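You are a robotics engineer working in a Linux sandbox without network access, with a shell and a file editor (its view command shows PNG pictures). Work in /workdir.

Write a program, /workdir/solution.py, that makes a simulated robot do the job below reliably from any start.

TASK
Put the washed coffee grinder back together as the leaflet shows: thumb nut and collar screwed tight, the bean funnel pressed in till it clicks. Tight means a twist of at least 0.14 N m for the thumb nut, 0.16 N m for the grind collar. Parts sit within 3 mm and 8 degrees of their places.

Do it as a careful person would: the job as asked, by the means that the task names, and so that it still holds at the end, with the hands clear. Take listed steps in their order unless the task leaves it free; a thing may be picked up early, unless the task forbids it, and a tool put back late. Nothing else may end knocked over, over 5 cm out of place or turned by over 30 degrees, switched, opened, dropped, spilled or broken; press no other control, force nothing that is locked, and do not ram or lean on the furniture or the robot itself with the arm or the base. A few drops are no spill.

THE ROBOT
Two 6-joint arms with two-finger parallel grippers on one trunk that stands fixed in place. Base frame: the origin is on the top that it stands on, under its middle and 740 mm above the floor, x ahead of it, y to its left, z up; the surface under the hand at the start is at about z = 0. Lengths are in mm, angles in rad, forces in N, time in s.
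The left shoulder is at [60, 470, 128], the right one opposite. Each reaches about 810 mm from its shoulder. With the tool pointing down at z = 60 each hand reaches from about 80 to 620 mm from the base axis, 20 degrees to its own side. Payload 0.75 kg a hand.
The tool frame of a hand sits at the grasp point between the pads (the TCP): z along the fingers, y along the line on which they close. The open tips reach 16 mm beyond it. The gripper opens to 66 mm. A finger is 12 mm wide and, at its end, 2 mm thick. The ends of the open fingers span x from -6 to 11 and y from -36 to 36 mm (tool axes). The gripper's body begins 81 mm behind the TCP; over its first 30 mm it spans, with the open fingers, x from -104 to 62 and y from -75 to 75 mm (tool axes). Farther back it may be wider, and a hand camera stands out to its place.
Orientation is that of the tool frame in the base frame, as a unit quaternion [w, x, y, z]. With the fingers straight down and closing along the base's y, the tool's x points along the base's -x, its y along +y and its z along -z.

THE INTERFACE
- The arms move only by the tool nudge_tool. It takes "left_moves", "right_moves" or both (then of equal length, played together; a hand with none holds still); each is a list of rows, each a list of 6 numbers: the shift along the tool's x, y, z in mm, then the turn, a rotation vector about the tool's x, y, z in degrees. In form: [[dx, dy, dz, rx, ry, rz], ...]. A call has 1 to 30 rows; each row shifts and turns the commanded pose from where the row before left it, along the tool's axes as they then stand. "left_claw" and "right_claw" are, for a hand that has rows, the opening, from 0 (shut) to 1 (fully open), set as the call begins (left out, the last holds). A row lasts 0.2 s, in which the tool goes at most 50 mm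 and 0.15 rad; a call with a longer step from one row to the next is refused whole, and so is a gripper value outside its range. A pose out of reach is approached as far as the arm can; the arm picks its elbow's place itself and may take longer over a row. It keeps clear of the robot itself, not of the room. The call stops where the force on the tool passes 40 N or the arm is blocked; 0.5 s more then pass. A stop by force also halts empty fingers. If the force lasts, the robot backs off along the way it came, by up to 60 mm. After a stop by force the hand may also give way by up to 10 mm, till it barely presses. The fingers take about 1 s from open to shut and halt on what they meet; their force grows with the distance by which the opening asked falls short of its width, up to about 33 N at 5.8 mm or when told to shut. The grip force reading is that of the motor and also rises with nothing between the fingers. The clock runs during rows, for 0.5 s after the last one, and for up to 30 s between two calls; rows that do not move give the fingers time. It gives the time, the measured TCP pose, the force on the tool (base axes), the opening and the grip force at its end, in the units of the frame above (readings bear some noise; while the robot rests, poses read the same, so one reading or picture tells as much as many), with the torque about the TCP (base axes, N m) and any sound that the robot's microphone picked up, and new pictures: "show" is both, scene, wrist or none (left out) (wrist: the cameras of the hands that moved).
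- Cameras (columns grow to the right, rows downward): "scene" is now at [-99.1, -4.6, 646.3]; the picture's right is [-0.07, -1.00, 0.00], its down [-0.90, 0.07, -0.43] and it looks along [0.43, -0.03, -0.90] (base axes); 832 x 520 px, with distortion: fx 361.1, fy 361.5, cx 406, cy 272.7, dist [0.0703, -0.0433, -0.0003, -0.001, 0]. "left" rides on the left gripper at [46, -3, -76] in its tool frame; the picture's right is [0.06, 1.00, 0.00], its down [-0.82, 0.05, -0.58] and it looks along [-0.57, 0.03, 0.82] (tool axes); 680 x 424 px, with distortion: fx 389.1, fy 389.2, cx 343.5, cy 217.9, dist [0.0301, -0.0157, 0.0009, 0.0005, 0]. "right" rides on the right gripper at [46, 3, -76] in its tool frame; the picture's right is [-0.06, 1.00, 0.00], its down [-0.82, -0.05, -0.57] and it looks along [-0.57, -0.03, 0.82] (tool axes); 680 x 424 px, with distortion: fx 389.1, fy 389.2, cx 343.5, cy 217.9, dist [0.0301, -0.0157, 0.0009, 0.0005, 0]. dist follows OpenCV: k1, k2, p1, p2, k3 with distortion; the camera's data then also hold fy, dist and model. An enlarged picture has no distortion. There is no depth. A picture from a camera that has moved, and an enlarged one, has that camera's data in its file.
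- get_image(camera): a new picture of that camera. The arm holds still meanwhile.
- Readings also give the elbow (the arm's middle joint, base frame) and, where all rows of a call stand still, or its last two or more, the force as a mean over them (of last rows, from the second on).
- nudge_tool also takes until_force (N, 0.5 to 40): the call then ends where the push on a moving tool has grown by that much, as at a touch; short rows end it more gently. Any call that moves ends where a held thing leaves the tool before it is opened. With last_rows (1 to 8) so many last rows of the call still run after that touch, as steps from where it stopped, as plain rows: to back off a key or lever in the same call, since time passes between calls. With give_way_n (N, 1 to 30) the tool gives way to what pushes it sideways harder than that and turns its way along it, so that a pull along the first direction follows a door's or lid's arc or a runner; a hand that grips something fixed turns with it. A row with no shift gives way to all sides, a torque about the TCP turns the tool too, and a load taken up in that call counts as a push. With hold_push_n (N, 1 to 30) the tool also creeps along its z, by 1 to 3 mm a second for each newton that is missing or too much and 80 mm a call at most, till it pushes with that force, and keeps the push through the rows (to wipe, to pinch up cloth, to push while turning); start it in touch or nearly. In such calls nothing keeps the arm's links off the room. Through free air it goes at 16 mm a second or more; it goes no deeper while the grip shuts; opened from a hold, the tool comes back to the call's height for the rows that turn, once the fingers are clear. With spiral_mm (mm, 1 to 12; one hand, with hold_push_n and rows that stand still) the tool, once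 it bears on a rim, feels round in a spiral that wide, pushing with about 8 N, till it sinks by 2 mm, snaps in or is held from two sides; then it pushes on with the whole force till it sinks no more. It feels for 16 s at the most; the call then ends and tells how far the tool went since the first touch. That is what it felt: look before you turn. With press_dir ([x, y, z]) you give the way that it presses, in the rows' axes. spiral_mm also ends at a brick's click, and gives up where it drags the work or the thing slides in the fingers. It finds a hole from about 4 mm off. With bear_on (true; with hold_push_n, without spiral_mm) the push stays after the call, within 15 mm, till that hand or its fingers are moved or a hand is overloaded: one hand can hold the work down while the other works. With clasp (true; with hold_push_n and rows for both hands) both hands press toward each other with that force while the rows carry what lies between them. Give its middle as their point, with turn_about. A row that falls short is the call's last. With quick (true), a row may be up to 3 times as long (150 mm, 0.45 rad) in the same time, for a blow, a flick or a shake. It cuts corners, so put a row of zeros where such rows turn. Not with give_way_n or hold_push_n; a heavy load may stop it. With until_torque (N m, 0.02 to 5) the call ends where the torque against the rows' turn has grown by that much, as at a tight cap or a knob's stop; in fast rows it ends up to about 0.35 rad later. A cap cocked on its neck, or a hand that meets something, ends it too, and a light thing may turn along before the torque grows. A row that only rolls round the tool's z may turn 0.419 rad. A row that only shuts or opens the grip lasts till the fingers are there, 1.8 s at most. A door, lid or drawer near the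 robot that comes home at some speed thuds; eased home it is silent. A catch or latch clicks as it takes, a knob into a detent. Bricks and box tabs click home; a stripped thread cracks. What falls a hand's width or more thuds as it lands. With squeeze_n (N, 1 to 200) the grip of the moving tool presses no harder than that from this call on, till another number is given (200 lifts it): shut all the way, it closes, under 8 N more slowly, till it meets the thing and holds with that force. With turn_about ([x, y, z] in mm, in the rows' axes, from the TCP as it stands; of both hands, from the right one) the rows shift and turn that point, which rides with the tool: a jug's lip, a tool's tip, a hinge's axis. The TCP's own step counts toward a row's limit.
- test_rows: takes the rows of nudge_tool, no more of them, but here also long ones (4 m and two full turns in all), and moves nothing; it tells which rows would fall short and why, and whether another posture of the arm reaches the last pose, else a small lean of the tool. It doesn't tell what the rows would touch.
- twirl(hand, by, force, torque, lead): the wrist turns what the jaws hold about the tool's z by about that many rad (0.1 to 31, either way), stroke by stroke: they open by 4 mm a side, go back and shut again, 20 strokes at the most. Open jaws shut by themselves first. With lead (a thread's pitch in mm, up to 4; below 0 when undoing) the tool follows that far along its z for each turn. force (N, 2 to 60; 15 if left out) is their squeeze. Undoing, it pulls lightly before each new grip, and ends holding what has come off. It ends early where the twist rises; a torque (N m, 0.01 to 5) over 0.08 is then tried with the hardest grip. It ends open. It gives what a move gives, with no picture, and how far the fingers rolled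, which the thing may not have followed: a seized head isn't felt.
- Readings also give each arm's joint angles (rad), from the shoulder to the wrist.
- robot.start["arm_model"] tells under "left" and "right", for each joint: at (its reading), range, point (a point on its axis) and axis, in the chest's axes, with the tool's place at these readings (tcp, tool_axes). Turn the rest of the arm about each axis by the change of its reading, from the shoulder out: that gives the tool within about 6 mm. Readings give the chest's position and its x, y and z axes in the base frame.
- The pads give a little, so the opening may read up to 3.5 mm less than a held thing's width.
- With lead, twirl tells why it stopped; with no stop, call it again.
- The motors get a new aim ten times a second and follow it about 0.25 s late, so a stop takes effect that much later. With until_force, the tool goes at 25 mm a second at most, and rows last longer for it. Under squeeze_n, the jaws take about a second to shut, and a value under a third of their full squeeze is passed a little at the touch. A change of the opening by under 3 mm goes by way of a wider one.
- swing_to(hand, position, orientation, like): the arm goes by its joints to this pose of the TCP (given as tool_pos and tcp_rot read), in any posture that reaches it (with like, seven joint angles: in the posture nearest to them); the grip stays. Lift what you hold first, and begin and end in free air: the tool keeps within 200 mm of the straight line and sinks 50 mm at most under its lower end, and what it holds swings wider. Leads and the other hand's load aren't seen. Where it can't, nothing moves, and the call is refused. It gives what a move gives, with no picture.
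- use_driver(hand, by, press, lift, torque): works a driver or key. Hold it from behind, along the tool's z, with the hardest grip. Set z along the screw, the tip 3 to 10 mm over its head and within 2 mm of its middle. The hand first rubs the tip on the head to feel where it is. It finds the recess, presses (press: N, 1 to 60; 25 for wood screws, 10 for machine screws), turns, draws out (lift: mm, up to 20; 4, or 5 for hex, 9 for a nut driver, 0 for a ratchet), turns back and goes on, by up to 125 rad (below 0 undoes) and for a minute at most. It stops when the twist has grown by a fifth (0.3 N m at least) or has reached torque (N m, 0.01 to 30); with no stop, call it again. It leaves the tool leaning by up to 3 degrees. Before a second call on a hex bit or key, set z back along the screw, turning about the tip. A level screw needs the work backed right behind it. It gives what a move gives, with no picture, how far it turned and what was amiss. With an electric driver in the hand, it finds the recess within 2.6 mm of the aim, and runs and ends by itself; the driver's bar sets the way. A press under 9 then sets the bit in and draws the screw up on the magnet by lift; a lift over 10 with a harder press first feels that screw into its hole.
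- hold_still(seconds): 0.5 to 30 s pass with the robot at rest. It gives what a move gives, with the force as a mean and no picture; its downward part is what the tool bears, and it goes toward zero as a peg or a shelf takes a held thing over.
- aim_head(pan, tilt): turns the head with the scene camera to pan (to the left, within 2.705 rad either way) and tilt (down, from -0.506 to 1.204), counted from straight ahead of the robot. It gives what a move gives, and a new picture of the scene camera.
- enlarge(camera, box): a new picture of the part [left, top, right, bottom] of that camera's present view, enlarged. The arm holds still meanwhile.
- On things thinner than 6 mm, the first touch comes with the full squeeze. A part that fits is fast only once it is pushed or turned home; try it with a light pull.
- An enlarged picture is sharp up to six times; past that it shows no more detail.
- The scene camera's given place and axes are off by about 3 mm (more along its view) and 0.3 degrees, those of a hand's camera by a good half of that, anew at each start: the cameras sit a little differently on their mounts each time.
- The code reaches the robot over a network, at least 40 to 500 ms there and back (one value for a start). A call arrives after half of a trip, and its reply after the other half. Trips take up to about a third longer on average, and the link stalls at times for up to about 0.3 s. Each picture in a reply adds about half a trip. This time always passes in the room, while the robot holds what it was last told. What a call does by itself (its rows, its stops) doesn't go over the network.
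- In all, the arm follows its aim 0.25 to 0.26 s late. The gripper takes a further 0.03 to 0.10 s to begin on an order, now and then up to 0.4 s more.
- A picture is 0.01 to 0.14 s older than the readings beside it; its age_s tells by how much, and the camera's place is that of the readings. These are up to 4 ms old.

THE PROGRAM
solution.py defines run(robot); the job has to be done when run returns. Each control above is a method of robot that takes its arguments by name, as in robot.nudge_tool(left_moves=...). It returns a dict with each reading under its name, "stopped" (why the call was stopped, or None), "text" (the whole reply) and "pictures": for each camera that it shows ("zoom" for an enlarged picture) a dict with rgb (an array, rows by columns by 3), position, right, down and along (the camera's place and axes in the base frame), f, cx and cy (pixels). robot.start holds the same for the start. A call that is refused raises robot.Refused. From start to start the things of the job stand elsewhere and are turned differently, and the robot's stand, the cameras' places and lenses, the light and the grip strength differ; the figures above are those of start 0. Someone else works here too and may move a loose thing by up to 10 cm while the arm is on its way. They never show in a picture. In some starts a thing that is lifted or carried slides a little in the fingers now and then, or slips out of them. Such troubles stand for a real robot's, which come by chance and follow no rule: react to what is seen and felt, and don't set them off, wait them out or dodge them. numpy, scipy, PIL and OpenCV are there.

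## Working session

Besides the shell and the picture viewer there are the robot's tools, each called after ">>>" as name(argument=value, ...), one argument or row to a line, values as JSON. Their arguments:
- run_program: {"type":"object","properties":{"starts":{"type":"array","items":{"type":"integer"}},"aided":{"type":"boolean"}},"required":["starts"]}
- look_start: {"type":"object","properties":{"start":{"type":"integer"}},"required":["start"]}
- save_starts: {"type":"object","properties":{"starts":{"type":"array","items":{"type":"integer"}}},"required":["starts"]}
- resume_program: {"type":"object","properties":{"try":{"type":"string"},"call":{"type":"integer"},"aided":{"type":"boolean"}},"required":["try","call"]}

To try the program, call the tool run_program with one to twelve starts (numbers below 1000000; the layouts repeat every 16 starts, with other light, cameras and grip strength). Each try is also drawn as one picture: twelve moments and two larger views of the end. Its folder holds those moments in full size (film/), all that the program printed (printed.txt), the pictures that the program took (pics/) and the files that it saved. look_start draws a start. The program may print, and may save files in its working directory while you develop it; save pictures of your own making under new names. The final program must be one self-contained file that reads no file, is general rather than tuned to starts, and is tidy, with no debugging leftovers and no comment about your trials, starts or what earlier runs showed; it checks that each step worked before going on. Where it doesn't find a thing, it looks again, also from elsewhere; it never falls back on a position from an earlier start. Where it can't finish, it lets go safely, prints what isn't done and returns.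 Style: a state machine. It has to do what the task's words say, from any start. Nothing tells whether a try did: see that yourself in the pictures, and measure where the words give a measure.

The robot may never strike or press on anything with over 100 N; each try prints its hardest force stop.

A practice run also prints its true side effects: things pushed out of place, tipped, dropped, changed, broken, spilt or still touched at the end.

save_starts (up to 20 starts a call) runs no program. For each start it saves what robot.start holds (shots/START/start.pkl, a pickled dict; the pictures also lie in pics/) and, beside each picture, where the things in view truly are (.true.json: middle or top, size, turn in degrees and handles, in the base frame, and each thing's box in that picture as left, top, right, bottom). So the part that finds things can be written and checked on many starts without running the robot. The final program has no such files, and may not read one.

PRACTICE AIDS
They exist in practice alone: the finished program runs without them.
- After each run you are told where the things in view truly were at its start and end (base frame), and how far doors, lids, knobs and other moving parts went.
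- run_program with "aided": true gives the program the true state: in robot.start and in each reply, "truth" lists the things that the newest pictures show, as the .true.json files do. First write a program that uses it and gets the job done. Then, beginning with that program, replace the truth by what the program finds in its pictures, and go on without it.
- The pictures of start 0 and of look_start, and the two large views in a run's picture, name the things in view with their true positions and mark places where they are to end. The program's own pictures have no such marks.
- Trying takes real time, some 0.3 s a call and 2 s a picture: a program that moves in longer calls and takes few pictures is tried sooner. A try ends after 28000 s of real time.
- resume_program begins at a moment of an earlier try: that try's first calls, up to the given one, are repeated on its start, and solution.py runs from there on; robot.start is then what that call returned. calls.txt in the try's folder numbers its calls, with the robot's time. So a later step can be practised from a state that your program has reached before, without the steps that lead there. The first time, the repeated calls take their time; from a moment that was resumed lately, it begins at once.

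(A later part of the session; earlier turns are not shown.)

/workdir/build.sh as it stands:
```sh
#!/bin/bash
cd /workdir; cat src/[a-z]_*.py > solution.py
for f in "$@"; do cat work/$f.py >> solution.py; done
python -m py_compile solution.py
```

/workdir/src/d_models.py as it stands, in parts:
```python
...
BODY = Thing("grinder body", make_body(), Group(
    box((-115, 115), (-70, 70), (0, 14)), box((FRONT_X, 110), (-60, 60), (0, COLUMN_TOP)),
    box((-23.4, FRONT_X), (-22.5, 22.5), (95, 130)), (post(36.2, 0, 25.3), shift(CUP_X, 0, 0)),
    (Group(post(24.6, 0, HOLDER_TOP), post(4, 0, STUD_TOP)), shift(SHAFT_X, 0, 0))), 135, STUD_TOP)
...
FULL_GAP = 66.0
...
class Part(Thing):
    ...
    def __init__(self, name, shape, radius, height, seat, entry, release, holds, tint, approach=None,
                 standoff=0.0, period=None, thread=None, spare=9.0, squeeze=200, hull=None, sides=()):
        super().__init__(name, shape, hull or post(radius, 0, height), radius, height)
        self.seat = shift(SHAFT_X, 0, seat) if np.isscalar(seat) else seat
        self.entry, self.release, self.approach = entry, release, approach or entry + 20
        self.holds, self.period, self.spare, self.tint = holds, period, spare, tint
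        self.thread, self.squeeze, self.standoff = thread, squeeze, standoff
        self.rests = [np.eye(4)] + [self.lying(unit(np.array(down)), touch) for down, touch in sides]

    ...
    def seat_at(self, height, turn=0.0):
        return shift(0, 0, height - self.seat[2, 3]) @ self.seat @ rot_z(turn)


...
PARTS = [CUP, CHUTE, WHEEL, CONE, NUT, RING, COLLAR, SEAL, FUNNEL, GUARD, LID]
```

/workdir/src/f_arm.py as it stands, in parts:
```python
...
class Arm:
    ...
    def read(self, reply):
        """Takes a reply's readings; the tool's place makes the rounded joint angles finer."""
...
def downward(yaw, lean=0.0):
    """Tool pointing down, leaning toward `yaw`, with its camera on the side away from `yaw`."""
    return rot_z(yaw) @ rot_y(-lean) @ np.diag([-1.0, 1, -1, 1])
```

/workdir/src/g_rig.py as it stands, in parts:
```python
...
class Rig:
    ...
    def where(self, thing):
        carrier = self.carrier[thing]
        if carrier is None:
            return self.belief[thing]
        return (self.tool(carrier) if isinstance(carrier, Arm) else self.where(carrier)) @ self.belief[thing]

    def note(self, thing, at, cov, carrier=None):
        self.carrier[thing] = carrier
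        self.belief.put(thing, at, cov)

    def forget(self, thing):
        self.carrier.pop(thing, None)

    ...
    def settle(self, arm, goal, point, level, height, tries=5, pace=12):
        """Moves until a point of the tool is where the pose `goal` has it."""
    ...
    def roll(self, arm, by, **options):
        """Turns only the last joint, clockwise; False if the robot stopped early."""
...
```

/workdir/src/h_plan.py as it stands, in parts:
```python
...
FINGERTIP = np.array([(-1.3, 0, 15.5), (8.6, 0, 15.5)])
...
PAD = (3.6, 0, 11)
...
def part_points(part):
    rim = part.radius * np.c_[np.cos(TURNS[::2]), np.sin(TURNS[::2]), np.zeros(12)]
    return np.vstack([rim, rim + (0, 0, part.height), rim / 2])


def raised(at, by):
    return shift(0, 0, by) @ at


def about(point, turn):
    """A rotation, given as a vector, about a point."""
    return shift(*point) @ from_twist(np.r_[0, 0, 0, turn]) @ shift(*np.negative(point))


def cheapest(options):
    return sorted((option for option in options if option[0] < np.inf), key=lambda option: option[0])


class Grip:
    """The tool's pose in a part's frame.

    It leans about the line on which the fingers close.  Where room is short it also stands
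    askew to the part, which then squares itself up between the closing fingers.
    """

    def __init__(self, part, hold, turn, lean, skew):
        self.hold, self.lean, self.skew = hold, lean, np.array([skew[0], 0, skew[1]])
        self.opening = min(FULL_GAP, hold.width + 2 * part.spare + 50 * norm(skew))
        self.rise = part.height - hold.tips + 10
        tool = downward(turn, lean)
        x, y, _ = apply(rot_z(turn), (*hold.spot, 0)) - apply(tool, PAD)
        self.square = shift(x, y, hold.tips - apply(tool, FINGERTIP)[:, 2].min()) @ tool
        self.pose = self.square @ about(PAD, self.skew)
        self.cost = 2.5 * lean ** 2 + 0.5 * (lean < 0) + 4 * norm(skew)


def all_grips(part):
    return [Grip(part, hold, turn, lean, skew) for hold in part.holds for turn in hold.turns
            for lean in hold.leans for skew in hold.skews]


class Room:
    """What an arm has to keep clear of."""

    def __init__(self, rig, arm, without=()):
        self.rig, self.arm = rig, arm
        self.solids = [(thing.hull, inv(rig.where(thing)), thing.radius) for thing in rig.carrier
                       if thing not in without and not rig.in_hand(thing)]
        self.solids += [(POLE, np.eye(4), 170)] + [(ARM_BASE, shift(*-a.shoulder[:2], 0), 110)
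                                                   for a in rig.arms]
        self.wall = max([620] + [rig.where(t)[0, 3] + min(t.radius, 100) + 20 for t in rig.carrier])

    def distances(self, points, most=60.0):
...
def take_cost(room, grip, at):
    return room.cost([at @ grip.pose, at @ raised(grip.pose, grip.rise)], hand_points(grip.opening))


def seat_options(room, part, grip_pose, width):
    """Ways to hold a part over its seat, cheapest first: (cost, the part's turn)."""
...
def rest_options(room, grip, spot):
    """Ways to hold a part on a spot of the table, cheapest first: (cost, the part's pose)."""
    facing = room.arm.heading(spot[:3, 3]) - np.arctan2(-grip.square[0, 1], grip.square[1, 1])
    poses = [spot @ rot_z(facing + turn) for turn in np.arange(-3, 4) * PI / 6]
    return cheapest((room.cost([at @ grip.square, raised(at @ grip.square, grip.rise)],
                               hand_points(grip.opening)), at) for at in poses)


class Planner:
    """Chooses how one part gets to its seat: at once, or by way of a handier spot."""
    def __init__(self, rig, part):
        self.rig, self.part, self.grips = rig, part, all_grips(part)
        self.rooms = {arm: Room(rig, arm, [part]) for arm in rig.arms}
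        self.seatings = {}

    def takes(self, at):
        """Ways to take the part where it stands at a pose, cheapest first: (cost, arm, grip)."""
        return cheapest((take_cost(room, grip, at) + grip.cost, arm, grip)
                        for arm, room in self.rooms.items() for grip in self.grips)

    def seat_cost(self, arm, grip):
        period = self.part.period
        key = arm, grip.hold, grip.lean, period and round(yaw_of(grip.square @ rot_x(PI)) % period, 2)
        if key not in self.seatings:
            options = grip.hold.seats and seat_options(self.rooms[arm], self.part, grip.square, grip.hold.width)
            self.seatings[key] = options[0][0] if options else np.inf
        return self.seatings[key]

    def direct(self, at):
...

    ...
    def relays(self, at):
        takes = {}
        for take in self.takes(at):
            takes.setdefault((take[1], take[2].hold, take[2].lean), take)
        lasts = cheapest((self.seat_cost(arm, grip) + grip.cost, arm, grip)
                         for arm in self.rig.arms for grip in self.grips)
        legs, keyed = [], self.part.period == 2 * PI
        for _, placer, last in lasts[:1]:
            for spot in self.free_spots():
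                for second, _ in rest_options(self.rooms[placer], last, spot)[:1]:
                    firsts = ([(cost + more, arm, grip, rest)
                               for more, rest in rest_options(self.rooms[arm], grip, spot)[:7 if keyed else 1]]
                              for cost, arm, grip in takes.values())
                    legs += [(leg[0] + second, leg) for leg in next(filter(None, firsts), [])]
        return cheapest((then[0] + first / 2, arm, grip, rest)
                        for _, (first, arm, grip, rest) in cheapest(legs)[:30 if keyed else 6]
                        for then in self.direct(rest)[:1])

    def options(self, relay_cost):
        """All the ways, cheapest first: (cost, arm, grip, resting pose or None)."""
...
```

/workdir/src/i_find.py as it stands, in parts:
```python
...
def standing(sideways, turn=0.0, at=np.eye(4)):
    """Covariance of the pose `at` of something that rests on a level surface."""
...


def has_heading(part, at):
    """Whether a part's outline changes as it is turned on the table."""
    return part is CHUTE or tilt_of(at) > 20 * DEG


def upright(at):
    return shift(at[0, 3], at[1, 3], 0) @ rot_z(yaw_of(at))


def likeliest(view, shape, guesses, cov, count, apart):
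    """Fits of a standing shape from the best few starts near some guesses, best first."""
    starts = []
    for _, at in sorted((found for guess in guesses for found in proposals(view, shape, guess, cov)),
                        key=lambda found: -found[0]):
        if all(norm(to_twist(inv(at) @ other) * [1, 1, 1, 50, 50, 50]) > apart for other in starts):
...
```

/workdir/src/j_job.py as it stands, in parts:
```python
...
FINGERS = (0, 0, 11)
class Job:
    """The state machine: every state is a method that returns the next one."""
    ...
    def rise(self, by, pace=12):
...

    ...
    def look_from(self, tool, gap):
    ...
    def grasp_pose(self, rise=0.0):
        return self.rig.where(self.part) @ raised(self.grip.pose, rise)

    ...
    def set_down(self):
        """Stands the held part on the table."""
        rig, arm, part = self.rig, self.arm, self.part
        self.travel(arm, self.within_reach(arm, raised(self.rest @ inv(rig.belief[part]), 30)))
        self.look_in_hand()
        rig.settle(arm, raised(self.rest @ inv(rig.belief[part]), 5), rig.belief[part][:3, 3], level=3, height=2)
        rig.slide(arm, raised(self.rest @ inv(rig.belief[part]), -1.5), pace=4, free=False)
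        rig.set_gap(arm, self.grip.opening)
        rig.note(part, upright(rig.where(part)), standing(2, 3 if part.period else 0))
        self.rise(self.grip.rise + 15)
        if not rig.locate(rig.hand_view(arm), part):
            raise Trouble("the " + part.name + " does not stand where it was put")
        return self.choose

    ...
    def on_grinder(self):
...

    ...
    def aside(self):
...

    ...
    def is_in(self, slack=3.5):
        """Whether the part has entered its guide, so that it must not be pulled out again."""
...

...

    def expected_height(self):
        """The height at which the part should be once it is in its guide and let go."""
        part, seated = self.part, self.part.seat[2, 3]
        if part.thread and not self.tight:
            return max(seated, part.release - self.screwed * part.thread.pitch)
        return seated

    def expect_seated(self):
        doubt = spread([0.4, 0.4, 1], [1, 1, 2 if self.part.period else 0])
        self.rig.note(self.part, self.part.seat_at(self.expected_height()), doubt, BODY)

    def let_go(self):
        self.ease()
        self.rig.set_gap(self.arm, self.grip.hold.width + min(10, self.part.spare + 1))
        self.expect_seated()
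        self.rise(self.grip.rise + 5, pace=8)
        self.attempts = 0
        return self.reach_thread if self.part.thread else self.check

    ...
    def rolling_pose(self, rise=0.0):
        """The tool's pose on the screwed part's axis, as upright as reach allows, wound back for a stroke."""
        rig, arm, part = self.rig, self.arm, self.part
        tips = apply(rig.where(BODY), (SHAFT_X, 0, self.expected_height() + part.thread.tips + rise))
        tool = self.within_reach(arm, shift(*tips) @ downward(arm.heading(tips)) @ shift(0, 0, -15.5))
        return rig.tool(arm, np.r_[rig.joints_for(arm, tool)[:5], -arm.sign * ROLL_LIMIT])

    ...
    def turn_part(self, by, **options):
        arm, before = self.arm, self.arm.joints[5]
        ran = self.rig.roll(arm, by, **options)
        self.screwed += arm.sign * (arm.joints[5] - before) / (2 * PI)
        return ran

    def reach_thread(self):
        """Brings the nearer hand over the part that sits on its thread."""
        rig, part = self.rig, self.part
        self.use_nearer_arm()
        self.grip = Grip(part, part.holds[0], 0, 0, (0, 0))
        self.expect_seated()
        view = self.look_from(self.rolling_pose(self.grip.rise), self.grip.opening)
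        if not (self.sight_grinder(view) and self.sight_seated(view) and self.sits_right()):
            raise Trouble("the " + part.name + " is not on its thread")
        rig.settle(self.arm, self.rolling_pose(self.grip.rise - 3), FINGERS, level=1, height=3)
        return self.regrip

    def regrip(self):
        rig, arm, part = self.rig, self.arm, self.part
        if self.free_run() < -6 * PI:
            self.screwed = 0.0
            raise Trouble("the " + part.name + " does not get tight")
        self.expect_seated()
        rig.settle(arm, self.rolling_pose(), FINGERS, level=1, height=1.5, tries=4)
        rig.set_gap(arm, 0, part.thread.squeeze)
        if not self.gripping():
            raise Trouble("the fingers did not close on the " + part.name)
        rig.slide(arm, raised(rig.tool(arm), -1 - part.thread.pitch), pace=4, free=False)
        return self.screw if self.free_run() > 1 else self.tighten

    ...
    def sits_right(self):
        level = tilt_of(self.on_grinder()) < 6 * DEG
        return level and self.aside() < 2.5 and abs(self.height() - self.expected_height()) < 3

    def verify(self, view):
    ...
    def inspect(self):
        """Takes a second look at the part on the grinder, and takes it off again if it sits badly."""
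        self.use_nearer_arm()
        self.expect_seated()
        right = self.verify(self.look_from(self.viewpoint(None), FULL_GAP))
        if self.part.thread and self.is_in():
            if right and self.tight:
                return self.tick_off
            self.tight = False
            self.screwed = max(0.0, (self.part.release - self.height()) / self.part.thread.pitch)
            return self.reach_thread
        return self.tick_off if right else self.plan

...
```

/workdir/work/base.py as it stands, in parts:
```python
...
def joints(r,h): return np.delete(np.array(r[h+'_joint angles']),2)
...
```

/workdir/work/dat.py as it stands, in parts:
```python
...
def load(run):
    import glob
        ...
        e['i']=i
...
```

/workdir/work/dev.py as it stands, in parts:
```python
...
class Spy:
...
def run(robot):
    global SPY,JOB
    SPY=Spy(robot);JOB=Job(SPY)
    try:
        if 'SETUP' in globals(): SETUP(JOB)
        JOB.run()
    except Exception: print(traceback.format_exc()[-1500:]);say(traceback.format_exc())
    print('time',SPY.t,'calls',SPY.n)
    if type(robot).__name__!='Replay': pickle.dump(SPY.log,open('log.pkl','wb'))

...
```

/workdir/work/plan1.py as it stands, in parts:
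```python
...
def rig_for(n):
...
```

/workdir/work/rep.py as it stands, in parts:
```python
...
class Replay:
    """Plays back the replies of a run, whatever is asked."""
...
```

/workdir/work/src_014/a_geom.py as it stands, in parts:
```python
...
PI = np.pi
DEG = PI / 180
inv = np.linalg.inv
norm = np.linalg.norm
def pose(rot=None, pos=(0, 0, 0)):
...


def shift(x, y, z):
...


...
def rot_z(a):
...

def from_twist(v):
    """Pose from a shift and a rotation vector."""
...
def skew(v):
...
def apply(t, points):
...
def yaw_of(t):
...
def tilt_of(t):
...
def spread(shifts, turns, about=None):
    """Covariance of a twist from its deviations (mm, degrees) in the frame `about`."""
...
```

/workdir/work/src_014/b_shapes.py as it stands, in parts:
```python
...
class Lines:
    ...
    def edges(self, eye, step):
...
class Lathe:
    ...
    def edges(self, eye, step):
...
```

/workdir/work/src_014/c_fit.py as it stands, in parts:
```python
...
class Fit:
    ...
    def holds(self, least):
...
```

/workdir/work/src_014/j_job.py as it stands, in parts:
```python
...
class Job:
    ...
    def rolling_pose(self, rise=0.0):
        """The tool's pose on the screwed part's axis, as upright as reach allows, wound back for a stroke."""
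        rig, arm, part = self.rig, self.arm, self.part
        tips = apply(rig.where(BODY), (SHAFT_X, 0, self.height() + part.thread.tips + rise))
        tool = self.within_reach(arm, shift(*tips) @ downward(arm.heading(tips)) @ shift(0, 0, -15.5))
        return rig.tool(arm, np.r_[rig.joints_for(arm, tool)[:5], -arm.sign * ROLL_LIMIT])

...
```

```bash
cd /workdir && python - <<'E'
def sub(f,a,b,n=1):
    s=open(f).read();assert s.count(a)>=1,(f,a);assert n==0 or s.count(a)==n,(f,a,s.count(a));open(f,'w').write(s.replace(a,b))
f='src/j_job.py'
sub(f,'''    def expected_height(self):
        """The height at which the part should be once it is in its guide and let go."""
        part, seated = self.part, self.part.seat[2, 3]
        if part.thread and not self.tight:
            return max(seated, part.release - self.screwed * part.thread.pitch)
        return seated

    def expect_seated(self):
        doubt = spread([0.4, 0.4, 1], [1, 1, 2 if self.part.period else 0])
        self.rig.note(self.part, self.part.seat_at(self.expected_height()), doubt, BODY)
''','''    def expect_seated(self):
        """Notes the part where it should be once it is in its guide and let go."""
        part, height = self.part, self.part.seat[2, 3]
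        if part.thread and not self.tight:
            height = max(height, part.release - self.screwed * part.thread.pitch)
        self.rig.note(part, part.seat_at(height), spread([0.4, 0.4, 1], [1, 1, 2 if part.period else 0]), BODY)
''')
sub(f,'''        self.expect_seated()
        self.rise(self.grip.rise + 5, pace=8)
        self.attempts = 0
''','''        self.attempts, self.screwed, self.tight = 0, 0.0, False
        self.expect_seated()
        self.rise(self.grip.rise + 5, pace=8)
''')
sub(f,'''self.expected_height() + part.thread.tips''','''self.height() + part.thread.tips''')
sub(f,'''        arm, before = self.arm, self.arm.joints[5]
        ran = self.rig.roll(arm, by, **options)
        self.screwed += arm.sign * (arm.joints[5] - before) / (2 * PI)
        return ran
''','''        arm, part, before = self.arm, self.part, self.arm.joints[5]
        ran = self.rig.roll(arm, by, **options)
        turns = arm.sign * (arm.joints[5] - before) / (2 * PI)
        self.screwed += turns
        self.rig.belief.values[part] = part.seat_at(max(part.seat[2, 3], self.height() - turns * part.thread.pitch))
        return ran
''')
sub(f,'''        self.expect_seated()
        view = self.look_from(self.rolling_pose(self.grip.rise)''','''        view = self.look_from(self.rolling_pose(self.grip.rise)''')
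sub(f,'''        self.expect_seated()
        rig.settle(arm, self.rolling_pose(), FINGERS''','''        rig.settle(arm, self.rolling_pose(), FINGERS''')
sub(f,'''        level = tilt_of(self.on_grinder()) < 6 * DEG
        return level and self.aside() < 2.5 and abs(self.height() - self.expected_height()) < 3
''','''        part, seated = self.part, self.part.seat[2, 3]
        highest = part.release if part.thread and not self.tight else seated
        level = tilt_of(self.on_grinder()) < 6 * DEG
        return level and self.aside() < 2.5 and seated - 3 < self.height() < highest + 3
''')
sub(f,'''        if self.part.thread and self.is_in():
            if right and self.tight:
                return self.tick_off
            self.tight = False
            self.screwed = max(0.0, (self.part.release - self.height()) / self.part.thread.pitch)
            return self.reach_thread
''','''        if self.part.thread and self.is_in() and not (right and self.tight):
            self.tight = False
            return self.reach_thread
''')
E
./build.sh dev; cat work/t9.py work/plan2.py; grep -n "TRUTH\|survey\|TROUBLE" runs/013_start33/trace.txt | head -12; tail -30 runs/013_start33/printed.txt | cut -c1-300
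```

```text
from t7 import *
import time
TINT={CUP:(-.6,0,0),CHUTE:(-1.45,0,0),WHEEL:(-.3,0,0),CONE:(-.45,0,0),NUT:(-.85,.25,.95),RING:(-.75,.6,0),COLLAR:(-1.65,0,0),SEAL:(-.7,.6,.9),FUNNEL:(-.7,0,0),GUARD:(-1.6,0,0),LID:(-1.7,0,0)}
for p,v in TINT.items():
    if not hasattr(p,'tint'): p.tint=v
def err(rig,T,th):
    if th not in rig.carrier: return '%s MISSING'%th.name
    if th.name not in T: return '%s ? %s'%(th.name,rig.where(th)[:2,3])
    d=tw(inv(true_pose(T[th.name]))@rig.where(th));return '%s %.0f'%(th.name.split()[-1],norm(d[:2]))+(' y%.0f'%d[5] if th in(BODY,LEAFLET,CHUTE) else '')
if __name__=='__main__':
  for run in sys.argv[1:]:
    R,rig,w=survey_views(run);t=time.time();T=R.truth
    rig.prepare(w);find_body(rig,w);t1=time.time()
    rig.prepare(rig.overview);rig.overview.blockers=rig.overview.blockers[1:];find_leaflet(rig,rig.overview);t2=time.time()
    find_parts(rig,w,[p for p in PARTS if p is not CHUTE]);t3=time.time();find_parts(rig,w,[CHUTE])
    print(run,' | '.join(err(rig,T,th) for th in [BODY,LEAFLET]+PARTS),'%.0f %.0f %.0f %.0fs'%(t1-t,t2-t1,t3-t2,time.time()-t3))
    0 and print("",' '.join('%s%s'%(p.name.split()[-1][:3],tint(w,p,rig.where(p)).round(1)) for p in PARTS if p in rig.carrier))
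from plan1 import *
for n in map(int,sys.argv[1:]):
    rig=rig_for(n);out=[];t=time.time()
    for p in PARTS:
        if p in rig.carrier:
            P=Planner(rig,p);o=P.options(1.2)
            def f(o,at):
                g=o[2];c=P.rooms[o[1]].clearance([rig.joints_for(o[1],raised(at@g.pose,r)) for r in (0,g.rise)],hand_points(g.opening),-99)
                return '%s%d%s%s/%.1f%s'%(o[1].side[0],round(g.lean/DEG),'' if not g.skew.any() else 's%d,%d'%tuple(np.round(g.skew[::2]/DEG)),'w%d'%g.hold.width if p is CHUTE else '',o[0],'(c%d)'%c if c<15 else '')
            out.append(p.name.split()[-1][:3]+':'+('NONE' if not o else f(o[0],rig.where(p))+('' if o[0][3] is None else '>'+f(P.direct(o[0][3])[0],o[0][3]))))
        rig.note(p,p.seat,spread(1,1),BODY)
    print(n,' '.join(out),'%.0fs'%(time.time()-t))
2:#0 0s -- survey
45:#33 100s TROUBLE carry the arm was stopped on its way
46:#33 100s    TRUTH dosing cup [  -9.8 -310. ] [-2.0, 60.0] yaw -145.0 tilt 90 | body [325.0, 40.0, 99.0] -90.0 0
50:#35 104s -- survey
91:#76 217s TROUBLE seek the dosing cup is not to be found
92:#76 217s    TRUTH dosing cup [  -9.8 -310. ] [-2.0, 60.0] yaw -145.0 tilt 90 | body [325.0, 40.0, 99.0] -90.0 0
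96:#78 221s -- survey
136:#116 328s TROUBLE seek the dosing cup is not to be found
137:#116 328s    TRUTH dosing cup [  -9.8 -310. ] [-2.0, 60.0] yaw -145.0 tilt 90 | body [325.0, 40.0, 99.0] -90.0 0
141:#118 332s -- survey
179:#153 420s TROUBLE seek the dosing cup is not to be found
180:#153 420s    TRUTH dosing cup [  -9.8 -310. ] [-2.0, 60.0] yaw -145.0 tilt 90 | body [325.0, 40.0, 99.0] -90.0 0
Trouble: the arm was stopped on its way
Trouble: the dosing cup is not to be found
Trouble: the dosing cup is not to be found
Trouble: the dosing cup is not to be found
Trouble: the dosing cup is not to be found
Trouble: the dosing cup is not to be found
Not done: dosing cup, grounds chute, sweeper wheel, cone burr, thumb nut, ring burr, grind collar, silicone seal, bean funnel, finger guard, funnel lid
time 637.4 calls 236
```

```bash
cd /workdir/work && cat plan1.py && cat > plan3.py <<'E'
from plan1 import *
rng=np.random.default_rng(int(sys.argv[1]))
for p in [PARTS[int(k)] for k in sys.argv[2:]]:
  for ri,rest in enumerate(p.rests[1:]):
    out=[];t=time.time()
    for k in range(8):
        rig=rig_for(int(rng.integers(16)))
        for q in PARTS[:PARTS.index(p)]: rig.note(q,q.seat,spread(1,1),BODY)
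        home=rig.where(p)[:3,3] if p in rig.carrier else np.array([250,200,0.])
        rig.forget(p);room=Room(rig,rig.arms[0])
        while True:
            xy=home+rng.uniform(0,.7)*(rig.where(BODY)[:3,3]-home)+rng.normal(0,25,3)
            at=shift(xy[0],xy[1],0)@rot_z(rng.uniform(0,7))@rest
            if room.distances(apply(at,part_points(p))).min()>10: break
        rig.note(p,at,standing(1))
        o=Planner(rig,p).options(1.2)
        out.append('NONE' if not o else '%s%d/%.1f%s'%(o[0][1].side[0],round(o[0][2].lean/DEG),o[0][0],'' if o[0][3] is None else '>'))
    print(p.name,ri,round(tilt_of(rest)/DEG),' '.join(out),'%.0fs'%(time.time()-t),flush=True)
E
(timeout 550 python plan3.py 1 0 1 4 > o1 2>&1 &) ; timeout 550 python plan3.py 2 8 6 3 5 9 > o2 2>&1; sleep 5; cat o1 o2
```

```text
from vis import *
import json,time
class Fake:
    def __init__(s,n): s.start=pickle.load(open(f'/workdir/shots/{n}/start.pkl','rb'))
def rig_for(n):
    rig=Rig(Fake(n));T={t['name']:t for t in json.load(open(f'/workdir/shots/{n}/pics/000_scene.true.json'))['things']}
    for th in [BODY,LEAFLET]+PARTS:
        if th.name not in T: print('missing',n,th.name);continue
        P=truth_pose(T[th.name])
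        rig.note(th,P@rot_z(PI/2) if th in(BODY,LEAFLET) else P,spread(1,1))
    return rig
if __name__=='__main__':
  for n in range(16):
    rig=rig_for(n);out=[];t=time.time()
    for p in PARTS:
        if p in rig.carrier:
            o=grip_options(rig,p,rig.where(p),rig.arms,lambda room,g:best_placing(room,p,g)[0])
            out.append('%s:%s'%(p.name.split()[-1][:3],'NONE    ' if not o else '%s%3d %3.1f'%(o[0][1].side[0],round(np.degrees(np.arcsin(o[0][2][2,0]))*-1),o[0][0])))
        rig.note(p,p.seat,spread(1,1),BODY)
    print(n,' '.join(out),'%.0fs'%(time.time()-t))
missing 7 leaflet
missing 4 leaflet
missing 4 leaflet
dosing cup 0 90 r40/3.1> r40/2.9> l54/3.3> NONE NONE NONE NONE r54/3.1 12s
missing 4 leaflet
missing 14 leaflet
missing 14 leaflet
missing 4 leaflet
grounds chute 0 90 NONE NONE NONE l40/1.9 NONE NONE l-40/3.0 l48/5.3> 35s
missing 4 leaflet
missing 14 leaflet
missing 4 leaflet
missing 7 leaflet
bean funnel 0 60 r24/0.7 r40/1.5 NONE r24/0.9 r32/1.3 r40/1.3 r24/1.0 r24/0.7 16s
grind collar 0 90 NONE NONE l-30/2.4 NONE l40/1.3 NONE NONE NONE 7s
missing 7 leaflet
missing 6 leaflet
cone burr 0 107 NONE NONE NONE NONE NONE NONE NONE NONE 4s
missing 14 leaflet
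cone burr 1 92 NONE NONE NONE NONE NONE NONE l-40/2.6 NONE 6s
missing 6 leaflet
missing 14 leaflet
missing 14 leaflet
ring burr 0 90 NONE l40/2.2 l48/2.7> NONE NONE l-40/3.1> l54/3.3> l54/3.7> 14s
missing 6 leaflet
missing 14 leaflet
missing 4 leaflet
finger guard 0 115 NONE NONE NONE NONE NONE NONE NONE NONE 4s
```

```bash
cd /workdir/work && cat o1; cat > t31.py <<'E'
from rep import *
for run,i in(('013_start33',33),('013_start45',318),('013_start32',141)):
    R=Replay(run);C=R.log
    g=max(k for k in range(i) if C[k][1].get('left_claw')==0 or C[k][1].get('right_claw')==0)
    s='left' if 'left_moves' in C[i][1] else 'right'
    T=lambda r:pose(Rotation.from_quat(np.roll(r[s+'_tcp_rot'],-1)).as_matrix(),r[s+'_tool_pos'])
    G=T(C[g][2]);t=T(C[i-1][2]);print(run,C[i][2]['stopped'],C[i][2].get('heard'))
    for k,row in enumerate(C[i][1][s+'_moves']):
        t=t@from_twist(np.r_[row[:3],np.array(row[3:])*DEG]);d=t@inv(G)
        print(k+1,t[:3,3],'tilt %.1f yaw %.0f'%(tilt_of(d)/DEG,yaw_of(d)/DEG))
    for k in (i,i+1,i+2):
      for tr in C[k][2].get('truth',[]):
        if tr['name'] in ('dosing cup' if '33' in run else 'ring burr' if '45' in run else 'cone burr'): print(k,tr)
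E
python t31.py
```

```text
missing 7 leaflet
missing 4 leaflet
missing 4 leaflet
dosing cup 0 90 r40/3.1> r40/2.9> l54/3.3> NONE NONE NONE NONE r54/3.1 12s
missing 4 leaflet
missing 14 leaflet
missing 14 leaflet
missing 4 leaflet
grounds chute 0 90 NONE NONE NONE l40/1.9 NONE NONE l-40/3.0 l48/5.3> 35s
missing 7 leaflet
grounds chute 1 90 l54/4.0> l48/2.9> l54/5.0> NONE NONE l54/5.2> l-40/3.2> NONE 24s
013_start33 stopped in row 7 (right hand): the held thing left the tool; the commanded pose is now the measured one None
1 [ 199.75 -209.9    99.36] tilt 1.3 yaw -2
2 [ 208.04 -189.27  105.9 ] tilt 2.2 yaw -5
3 [ 215.81 -168.53  111.11] tilt 3.0 yaw -7
4 [ 222.98 -147.75  115.01] tilt 3.8 yaw -10
5 [ 229.53 -127.05  117.6 ] tilt 4.5 yaw -13
6 [ 235.4  -106.51  118.9 ] tilt 5.1 yaw -16
7 [240.55 -86.25 118.95] tilt 5.5 yaw -19
8 [244.95 -66.36 117.76] tilt 5.9 yaw -22
9 [248.57 -46.96 115.38] tilt 6.2 yaw -25
10 [251.39 -28.15 111.85] tilt 6.4 yaw -29
11 [253.41 -10.03 107.21] tilt 6.4 yaw -32
12 [254.6    7.28 101.53] tilt 6.4 yaw -35
13 [254.98  23.7   94.86] tilt 6.3 yaw -39
14 [254.55  39.11  87.26] tilt 6.0 yaw -42
15 [254.55  39.11  87.26] tilt 6.0 yaw -42
33 {'name': 'dosing cup', 'centre': [252.0, -270.0, 29.0], 'size': [58.0, 58.0, 62.0], 'yaw': -145.0, 'tilt': 90, 'foot_top_z': [-2.0, 60.0]}
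34 {'name': 'dosing cup', 'centre': [252.0, -270.0, 29.0], 'size': [58.0, 58.0, 62.0], 'yaw': -145.0, 'tilt': 90, 'foot_top_z': [-2.0, 60.0]}
35 {'name': 'dosing cup', 'centre': [252.0, -270.0, 29.0], 'size': [58.0, 58.0, 62.0], 'yaw': -145.0, 'tilt': 90, 'foot_top_z': [-2.0, 60.0]}
013_start45 stopped in row 9 (left hand): the held thing left the tool; the commanded pose is now the measured one None
1 [359.04  82.31  49.23] tilt 2.3 yaw -6
2 [337.49  89.09  51.55] tilt 4.3 yaw -13
3 [316.43  97.03  54.04] tilt 6.2 yaw -19
4 [295.92 106.06  56.7 ] tilt 8.2 yaw -26
5 [276.03 116.15  59.53] tilt 10.1 yaw -32
6 [256.82 127.25  62.5 ] tilt 12.1 yaw -39
7 [238.34 139.3   65.62] tilt 14.0 yaw -45
8 [233.98 130.24  72.05] tilt 10.8 yaw -51
9 [229.24 121.25  78.88] tilt 7.7 yaw -57
10 [224.11 112.37  86.11] tilt 4.9 yaw -62
11 [218.59 103.63  93.74] tilt 3.2 yaw -68
12 [212.67  95.06 101.76] tilt 4.1 yaw -74
13 [206.36  86.7  110.17] tilt 6.7 yaw -80
14 [199.65  78.58 118.98] tilt 9.6 yaw -86
15 [192.54  70.74 128.18] tilt 12.7 yaw -91
16 [185.04  63.22 137.76] tilt 15.8 yaw -97
17 [174.79  68.07 124.25] tilt 13.4 yaw -103
18 [164.7   73.61 111.22] tilt 11.1 yaw -109
19 [154.82  79.8   98.69] tilt 8.7 yaw -115
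20 [145.2   86.62  86.67] tilt 6.4 yaw -121
21 [135.87  94.04  75.18] tilt 4.1 yaw -127
22 [126.87 102.01  64.22] tilt 2.2 yaw -133
23 [118.22 110.51  53.81] tilt 2.5 yaw -139
24 [109.97 119.49  43.96] tilt 4.6 yaw -145
25 [109.97 119.49  43.96] tilt 4.6 yaw -145
318 {'name': 'ring burr', 'centre': [323.0, 97.0, 12.0], 'size': [50.0, 44.0, 23.0], 'yaw': 121.0, 'tilt': 0, 'foot_top_z': [0.0, 23.0]}
319 {'name': 'ring burr', 'centre': [323.0, 97.0, 12.0], 'size': [50.0, 44.0, 23.0], 'yaw': 121.0, 'tilt': 0, 'foot_top_z': [0.0, 23.0]}
320 {'name': 'ring burr', 'centre': [323.0, 97.0, 12.0], 'size': [50.0, 44.0, 23.0], 'yaw': 121.0, 'tilt': 0, 'foot_top_z': [0.0, 23.0]}
013_start32 stopped in row 1 (left hand): the held thing left the tool; the commanded pose is now the measured one None
1 [427.5 136.2  45.8] tilt 0.5 yaw -0
141 {'name': 'cone burr', 'centre': [428.0, 130.0, 11.0], 'size': [29.0, 29.0, 22.0], 'yaw': -86.0, 'tilt': 0, 'foot_top_z': [0.0, 22.0]}
142 {'name': 'cone burr', 'centre': [428.0, 130.0, 11.0], 'size': [29.0, 29.0, 22.0], 'yaw': -86.0, 'tilt': 0, 'foot_top_z': [0.0, 22.0]}
143 {'name': 'cone burr', 'centre': [428.0, 130.0, 11.0], 'size': [29.0, 29.0, 22.0], 'yaw': -86.0, 'tilt': 0, 'foot_top_z': [0.0, 22.0]}
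```

```bash
cd /workdir && python - <<'E'
def sub(f,a,b,n=1):
    s=open(f).read();assert s.count(a)>=1,(f,a);assert n==0 or s.count(a)==n,(f,a,s.count(a));open(f,'w').write(s.replace(a,b))
f='src/h_plan.py'
s=open(f).read()
a=s.index('class Grip:');b=s.index('class Room:')
s=s[:a]+'''class Grip:
    """The tool's pose in a part's frame.

    It leans about the line on which the fingers close.  Where room is short it also stands
    askew to the part, which then squares itself up between the closing fingers.  A fallen part
    is approached along the fingers, and may be stood up on an edge, from which it tips upright.
    """

    def __init__(self, part, hold, turn=0.0, lean=0.0, skew=(0, 0), fallen=False):
        self.hold, self.lean, self.skew = hold, lean, np.array([skew[0], 0, skew[1]])
        self.opening = min(FULL_GAP, hold.width + 2 * part.spare + 50 * norm(skew))
        self.rise = max(part.height - hold.tips + 10, fallen * (part.radius + 16))
        tool = downward(turn, lean)
        x, y, _ = apply(rot_z(turn), (*hold.spot, 0)) - apply(tool, PAD)
        self.square = shift(x, y, hold.tips - apply(tool, FINGERTIP)[:, 2].min()) @ tool
        self.pose = self.square @ about(PAD, self.skew)
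        self.cost = 2.5 * lean ** 2 + 0.5 * (lean < 0) + 4 * norm(skew)
        self.back, self.resting = np.array([0, 0, 1.0]), np.eye(4)
        if fallen:
            self.back = -self.pose[:3, 2]
            tipped = about(np.zeros(3), (lean - np.clip(lean, -44 * DEG, 44 * DEG)) * tool[:3, 1])
            self.resting = raised(tipped, -apply(tipped, part.points)[:, 2].min())

    def backed(self, by):
        return shift(*by * self.back) @ self.pose


def all_grips(part, fallen):
    steep = np.array([60, 68, 76] if fallen else []) * DEG
    return [Grip(part, hold, turn, lean, skew, fallen) for hold in part.holds for turn in hold.turns
            for lean in [*hold.leans, *steep, *-steep] for skew in hold.skews]


'''+s[b:]
open(f,'w').write(s)
sub(f,'at @ raised(grip.pose, grip.rise)]','at @ grip.backed(grip.rise)]')
sub(f,'''    poses = [spot @ rot_z(facing + turn) for turn''','''    poses = [spot @ rot_z(facing + turn) @ grip.resting for turn''')
sub(f,'''        self.rig, self.part, self.grips = rig, part, all_grips(part)
''','''        self.rig, self.part, self.grips = rig, part, all_grips(part, False)
''')
sub(f,'''        return cheapest((take_cost(room, grip, at) + grip.cost, arm, grip)
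                        for arm, room in self.rooms.items() for grip in self.grips)
''','''        grips = all_grips(self.part, True) if has_fallen(at) else self.grips
        return cheapest((take_cost(room, grip, at) + grip.cost, arm, grip)
                        for arm, room in self.rooms.items() for grip in grips)
''')
sub(f,'''            options = grip.hold.seats and seat_options(''','''            seats = grip.hold.seats and grip.lean in grip.hold.leans
            options = seats and seat_options(''')
sub(f,'''self.direct(rest)[:1])''','''self.direct(upright(rest))[:1])''')
sub(f,'''def about(point, turn):''','''def upright(at):
    return shift(at[0, 3], at[1, 3], 0) @ rot_z(yaw_of(at))


def has_fallen(at):
    return tilt_of(at) > 35 * DEG


def about(point, turn):''')
f='src/i_find.py'
sub(f,'''def upright(at):
    return shift(at[0, 3], at[1, 3], 0) @ rot_z(yaw_of(at))


''','')
sub(f,'tilt_of(at) > 20 * DEG','has_fallen(at)')
f='src/d_models.py'
sub(f,'''        self.rests = [np.eye(4)]''','''        self.points = shape.edges(np.array([300, 200, -300.0]), 6.0)[:, :3]
        self.rests = [np.eye(4)]''')
f='src/j_job.py'
sub(f,'raised(self.grip.pose, rise)','self.grip.backed(rise)')
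sub(f,'Grip(part, part.holds[0], 0, 0, (0, 0))','Grip(part, part.holds[0])')
sub(f,'''        rig.note(part, upright(rig.where(part)), standing(2, 3 if part.period else 0))
''','''        rig.note(part, upright(rig.where(part)), standing(2 + 8 * tilt_of(self.rest), 3 if part.period else 0))
''')
E
./build.sh dev; cd work; (timeout 570 python plan3.py 1 0 1  > o1 2>&1 &) ; timeout 570 python plan3.py 2 8 6 3 5 9 4 > o2 2>&1; sleep 5; cat o1 o2 | grep -v missing
```

```text
dosing cup 0 90 r40/3.1> r40/2.6 l54/3.2> r-76/4.7> l-68/4.1> r76/4.1> r-60/3.5> l-40/3.0 21s
grounds chute 0 90 l-76/4.8> l76/4.7> l76/4.8> l40/1.9 l60/3.7> NONE l54/2.9> l-60/3.7> 87s
bean funnel 0 60 r24/0.7 r40/1.5 r-68/4.1> r24/0.9 r32/1.3 r40/1.3 r24/1.0 r24/0.7 21s
grind collar 0 90 NONE l60/2.9> l40/2.2 l-60/3.0> l40/1.3 r76/5.3> l-60/3.2> l-76/3.9> 18s
cone burr 0 107 l-76/4.4> NONE l76/4.2> l-60/3.3> l-76/4.2> l60/3.7> r-60/3.4> l76/4.0> 20s
cone burr 1 92 l-68/3.9> NONE l-76/4.8> r-76/4.4> NONE r-60/3.2> l48/2.6 NONE 16s
ring burr 0 90 l-68/3.7> l40/2.2 l48/2.7> r-76/4.5> NONE l-40/3.0> l54/3.1> l60/3.6> 20s
finger guard 0 115 NONE NONE NONE NONE r-60/3.6> NONE r-68/5.8> r-60/4.3> 10s
thumb nut 0 90 l-60/3.6> NONE l68/3.4> l48/2.0 l-76/5.6> l68/3.8> l-30/2.4> l48/2.1 20s
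```

```bash
cd /workdir && cat work/o1 | grep -v missing; cat work/x6.py; sed -n 30,38p runs/013_start33/calls.txt | cut -c1-200; cat runs/016_start38/printed.txt | head -5 | cut -c1-300; python - <<'E'
def sub(f,a,b,n=1):
    s=open(f).read();assert s.count(a)>=1,(f,a);assert n==0 or s.count(a)==n,(f,a,s.count(a));open(f,'w').write(s.replace(a,b))
f='/workdir/work/dev.py'
sub(f,'''    SPY=Spy(robot);JOB=Job(SPY)
''','''    if len(robot.start.get('pictures',{}))<3 or 'arm_model' not in robot.start:
        print([k for k in robot.start],list(robot.start.get('pictures',{})))
        robot.start['pictures']={c:robot.get_image(camera=c)['pictures'][c] for c in('scene','left','right')}
        robot.start.setdefault('arm_model',{s:{'point':[0,[60,y,0]]} for s,y in(('left',470),('right',-470))})
    SPY=Spy(robot);JOB=Job(SPY)
''')
E
python -c "
import pickle
for n in (0,3,9):
  d=pickle.load(open(f'/workdir/shots/{n}/start.pkl','rb'));print(d['arm_model']['left']['point'][1],d['arm_model']['right']['point'][1],d['chest position'])"
```

```text
dosing cup 0 90 r40/3.1> r40/2.6 l54/3.2> r-76/4.7> l-68/4.1> r76/4.1> r-60/3.5> l-40/3.0 21s
grounds chute 0 90 l-76/4.8> l76/4.7> l76/4.8> l40/1.9 l60/3.7> NONE l54/2.9> l-60/3.7> 87s
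def survey(j):
    rig=j.rig
    for arm in rig.arms: j.park(arm)
    rig.aim_head(0.,.97)
    rig.wide_view(grid_points((-20,680),(-600,600),(0,60),100))
    for th in [BODY,LEAFLET]+PARTS:
        if th.name in SPY.truth: rig.note(th,truth_pose(SPY.truth[th.name]),standing(2,2))
    if layout() not in (0,1,3,13,15): return None
    j.calibrate()
    for arm in rig.arms:
        j.use(arm)
        spots=apply(rig.where(BODY),grid_points((135,230),(-70,70),(10,10),30))
        o=Room(rig,arm).viewpoints(spots,250);say(arm.side,len(o),o[:1])
        if o:
            rig.set_gap(arm,66);j.travel(arm,o[0][1]);v=rig.hand_view(arm);rig.locate(v,BODY,.3)
Job.survey=survey
30 93.7 s nudge_tool
31 95.5 s nudge_tool
32 96.5 s nudge_tool
33 99.5 s nudge_tool
34 101.3 s nudge_tool
35 104.0 s nudge_tool
36 107.5 s nudge_tool
37 108.7 s aim_head
38 109.1 s enlarge
 q 0.894 Mz 0.02 F [-9.2, -11.9, -13.8] z 206.8 [(70.0, 186.0), (-90.0, [375.0, -60.0])]  
 q 0.935 Mz 0.02 F [13.0, 14.2, 9.7] z 206.8 [(68.0, 186.0), (-90.0, [375.0, -60.0])]  
 q 0.977 Mz 0.06 F [13.2, 14.7, 10.5] z 206.7 [(66.0, 186.0), (-90.0, [375.0, -60.0])]  
 q 1.018 Mz 0.02 F [13.0, 14.0, 9.2] z 206.7 [(63.0, 186.0), (-90.0, [375.0, -60.0])]  
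 q 1.059 Mz 0.04 F [13.2, 15.1, 9.9] z 206.7 [(61.0, 186.0), (-90.0, [375.0, -60.0])]  
[60.0, 470.0, 0.0] [60.0, -470.0, 0.0] [-0.0, -0.1, 128.0]
[60.0, 470.0, 0.0] [60.0, -470.0, 0.0] [0.0, 0.1, 128.0]
[60.0, 470.0, 0.0] [60.0, -470.0, 0.0] [0.1, 0.0, 128.0]
```

```bash
cd /workdir && ./build.sh dev
```

```text
(no output)
```

>>> resume_program(
  try="013_start33",
  call=35,
  aided=true,
)

```text
start 33: the program ran to its end; ended at 1493 s after 670 calls; force stops 0; side effects: none; picture: runs/017_start33/film.png
truly, at the start (base frame, mm): dosing cup middle [197.0, -231.0, 31.0], turned -138.0 degrees; grounds chute middle [526.0, 22.0, 22.0], turned -54.0 degrees; sweeper wheel middle [252.0, 242.0, 5.0], turned 5.0 degrees; cone burr middle [197.0, -142.0, 11.0], turned 29.0 degrees; ring burr middle [242.0, 426.0, 12.0], turned 109.0 degrees; silicone seal middle [256.0, 344.0, 5.0], turned -96.0 degrees; finger guard middle [508.0, -133.0, 28.0], turned 86.0 degrees; funnel lid middle [490.0, -345.0, 16.0], turned 101.0 degrees; thumb nut middle [338.0, 321.0, 7.0], turned 106.0 degrees; grind collar middle [412.0, 170.0, 27.0], turned -9.0 degrees; bean funnel middle [343.0, -158.0, 40.0], turned 115.0 degrees; grinder body middle [325.0, 40.0, 99.0], turned -90.0 degrees; leaflet middle [588.0, 320.0, 133.0], turned -89.0 degrees
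truly, at the end (base frame, mm): dosing cup middle [262.0, 39.0, 47.0], turned 150.0 degrees; grounds chute middle [282.0, 39.0, 121.0], turned -90.0 degrees; ring burr middle [360.0, 39.0, 180.0], turned 90.0 degrees; silicone seal middle [360.0, 39.0, 200.0], turned -127.0 degrees; finger guard middle [360.0, 40.0, 252.0], turned 131.0 degrees; funnel lid middle [360.0, 40.0, 293.0], turned -106.0 degrees; thumb nut middle [360.0, 40.0, 193.0], turned 14.0 degrees; grind collar middle [360.0, 40.0, 188.0], turned -26.0 degrees; bean funnel middle [360.0, 40.0, 245.0], turned 146.0 degrees; leaflet middle [588.0, 320.0, 133.0], turned -89.0 degrees
['stopped', 'text', 'time', 'left_tool_pos', 'left_tcp_rot', 'left_ft_force', 'left_moment', 'left_finger_gap', 'left_gripper_force', 'left_joint angles', 'left_elbow', 'right_tool_pos', 'right_tcp_rot', 'right_ft_force', 'right_moment', 'right_finger_gap', 'right_gripper_force', 'right_joint angles', 'right_elbow', "right joints allow a turn about the tool's z of", 'chest position', 'chest axes', 'head pan, tilt', 'truth', 'pictures', 'arm_model'] []
Trouble: the dosing cup is not to be found
The dosing cup is in place.
The grounds chute is in place.
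Trouble: a part slipped out of the fingers
The sweeper wheel is in place.
The cone burr is in place.
The thumb nut withstands 0.36 N m.
The thumb nut is in place.
The ring burr is in place.
The grind collar withstands 0.32 N m.
The grind collar is in place.
The silicone seal is in place.
The bean funnel is in place.
The finger guard is in place.
Trouble: the funnel lid does not go in
The funnel lid is in place.
The grinder is put together.
time 1493.0 calls 667
```

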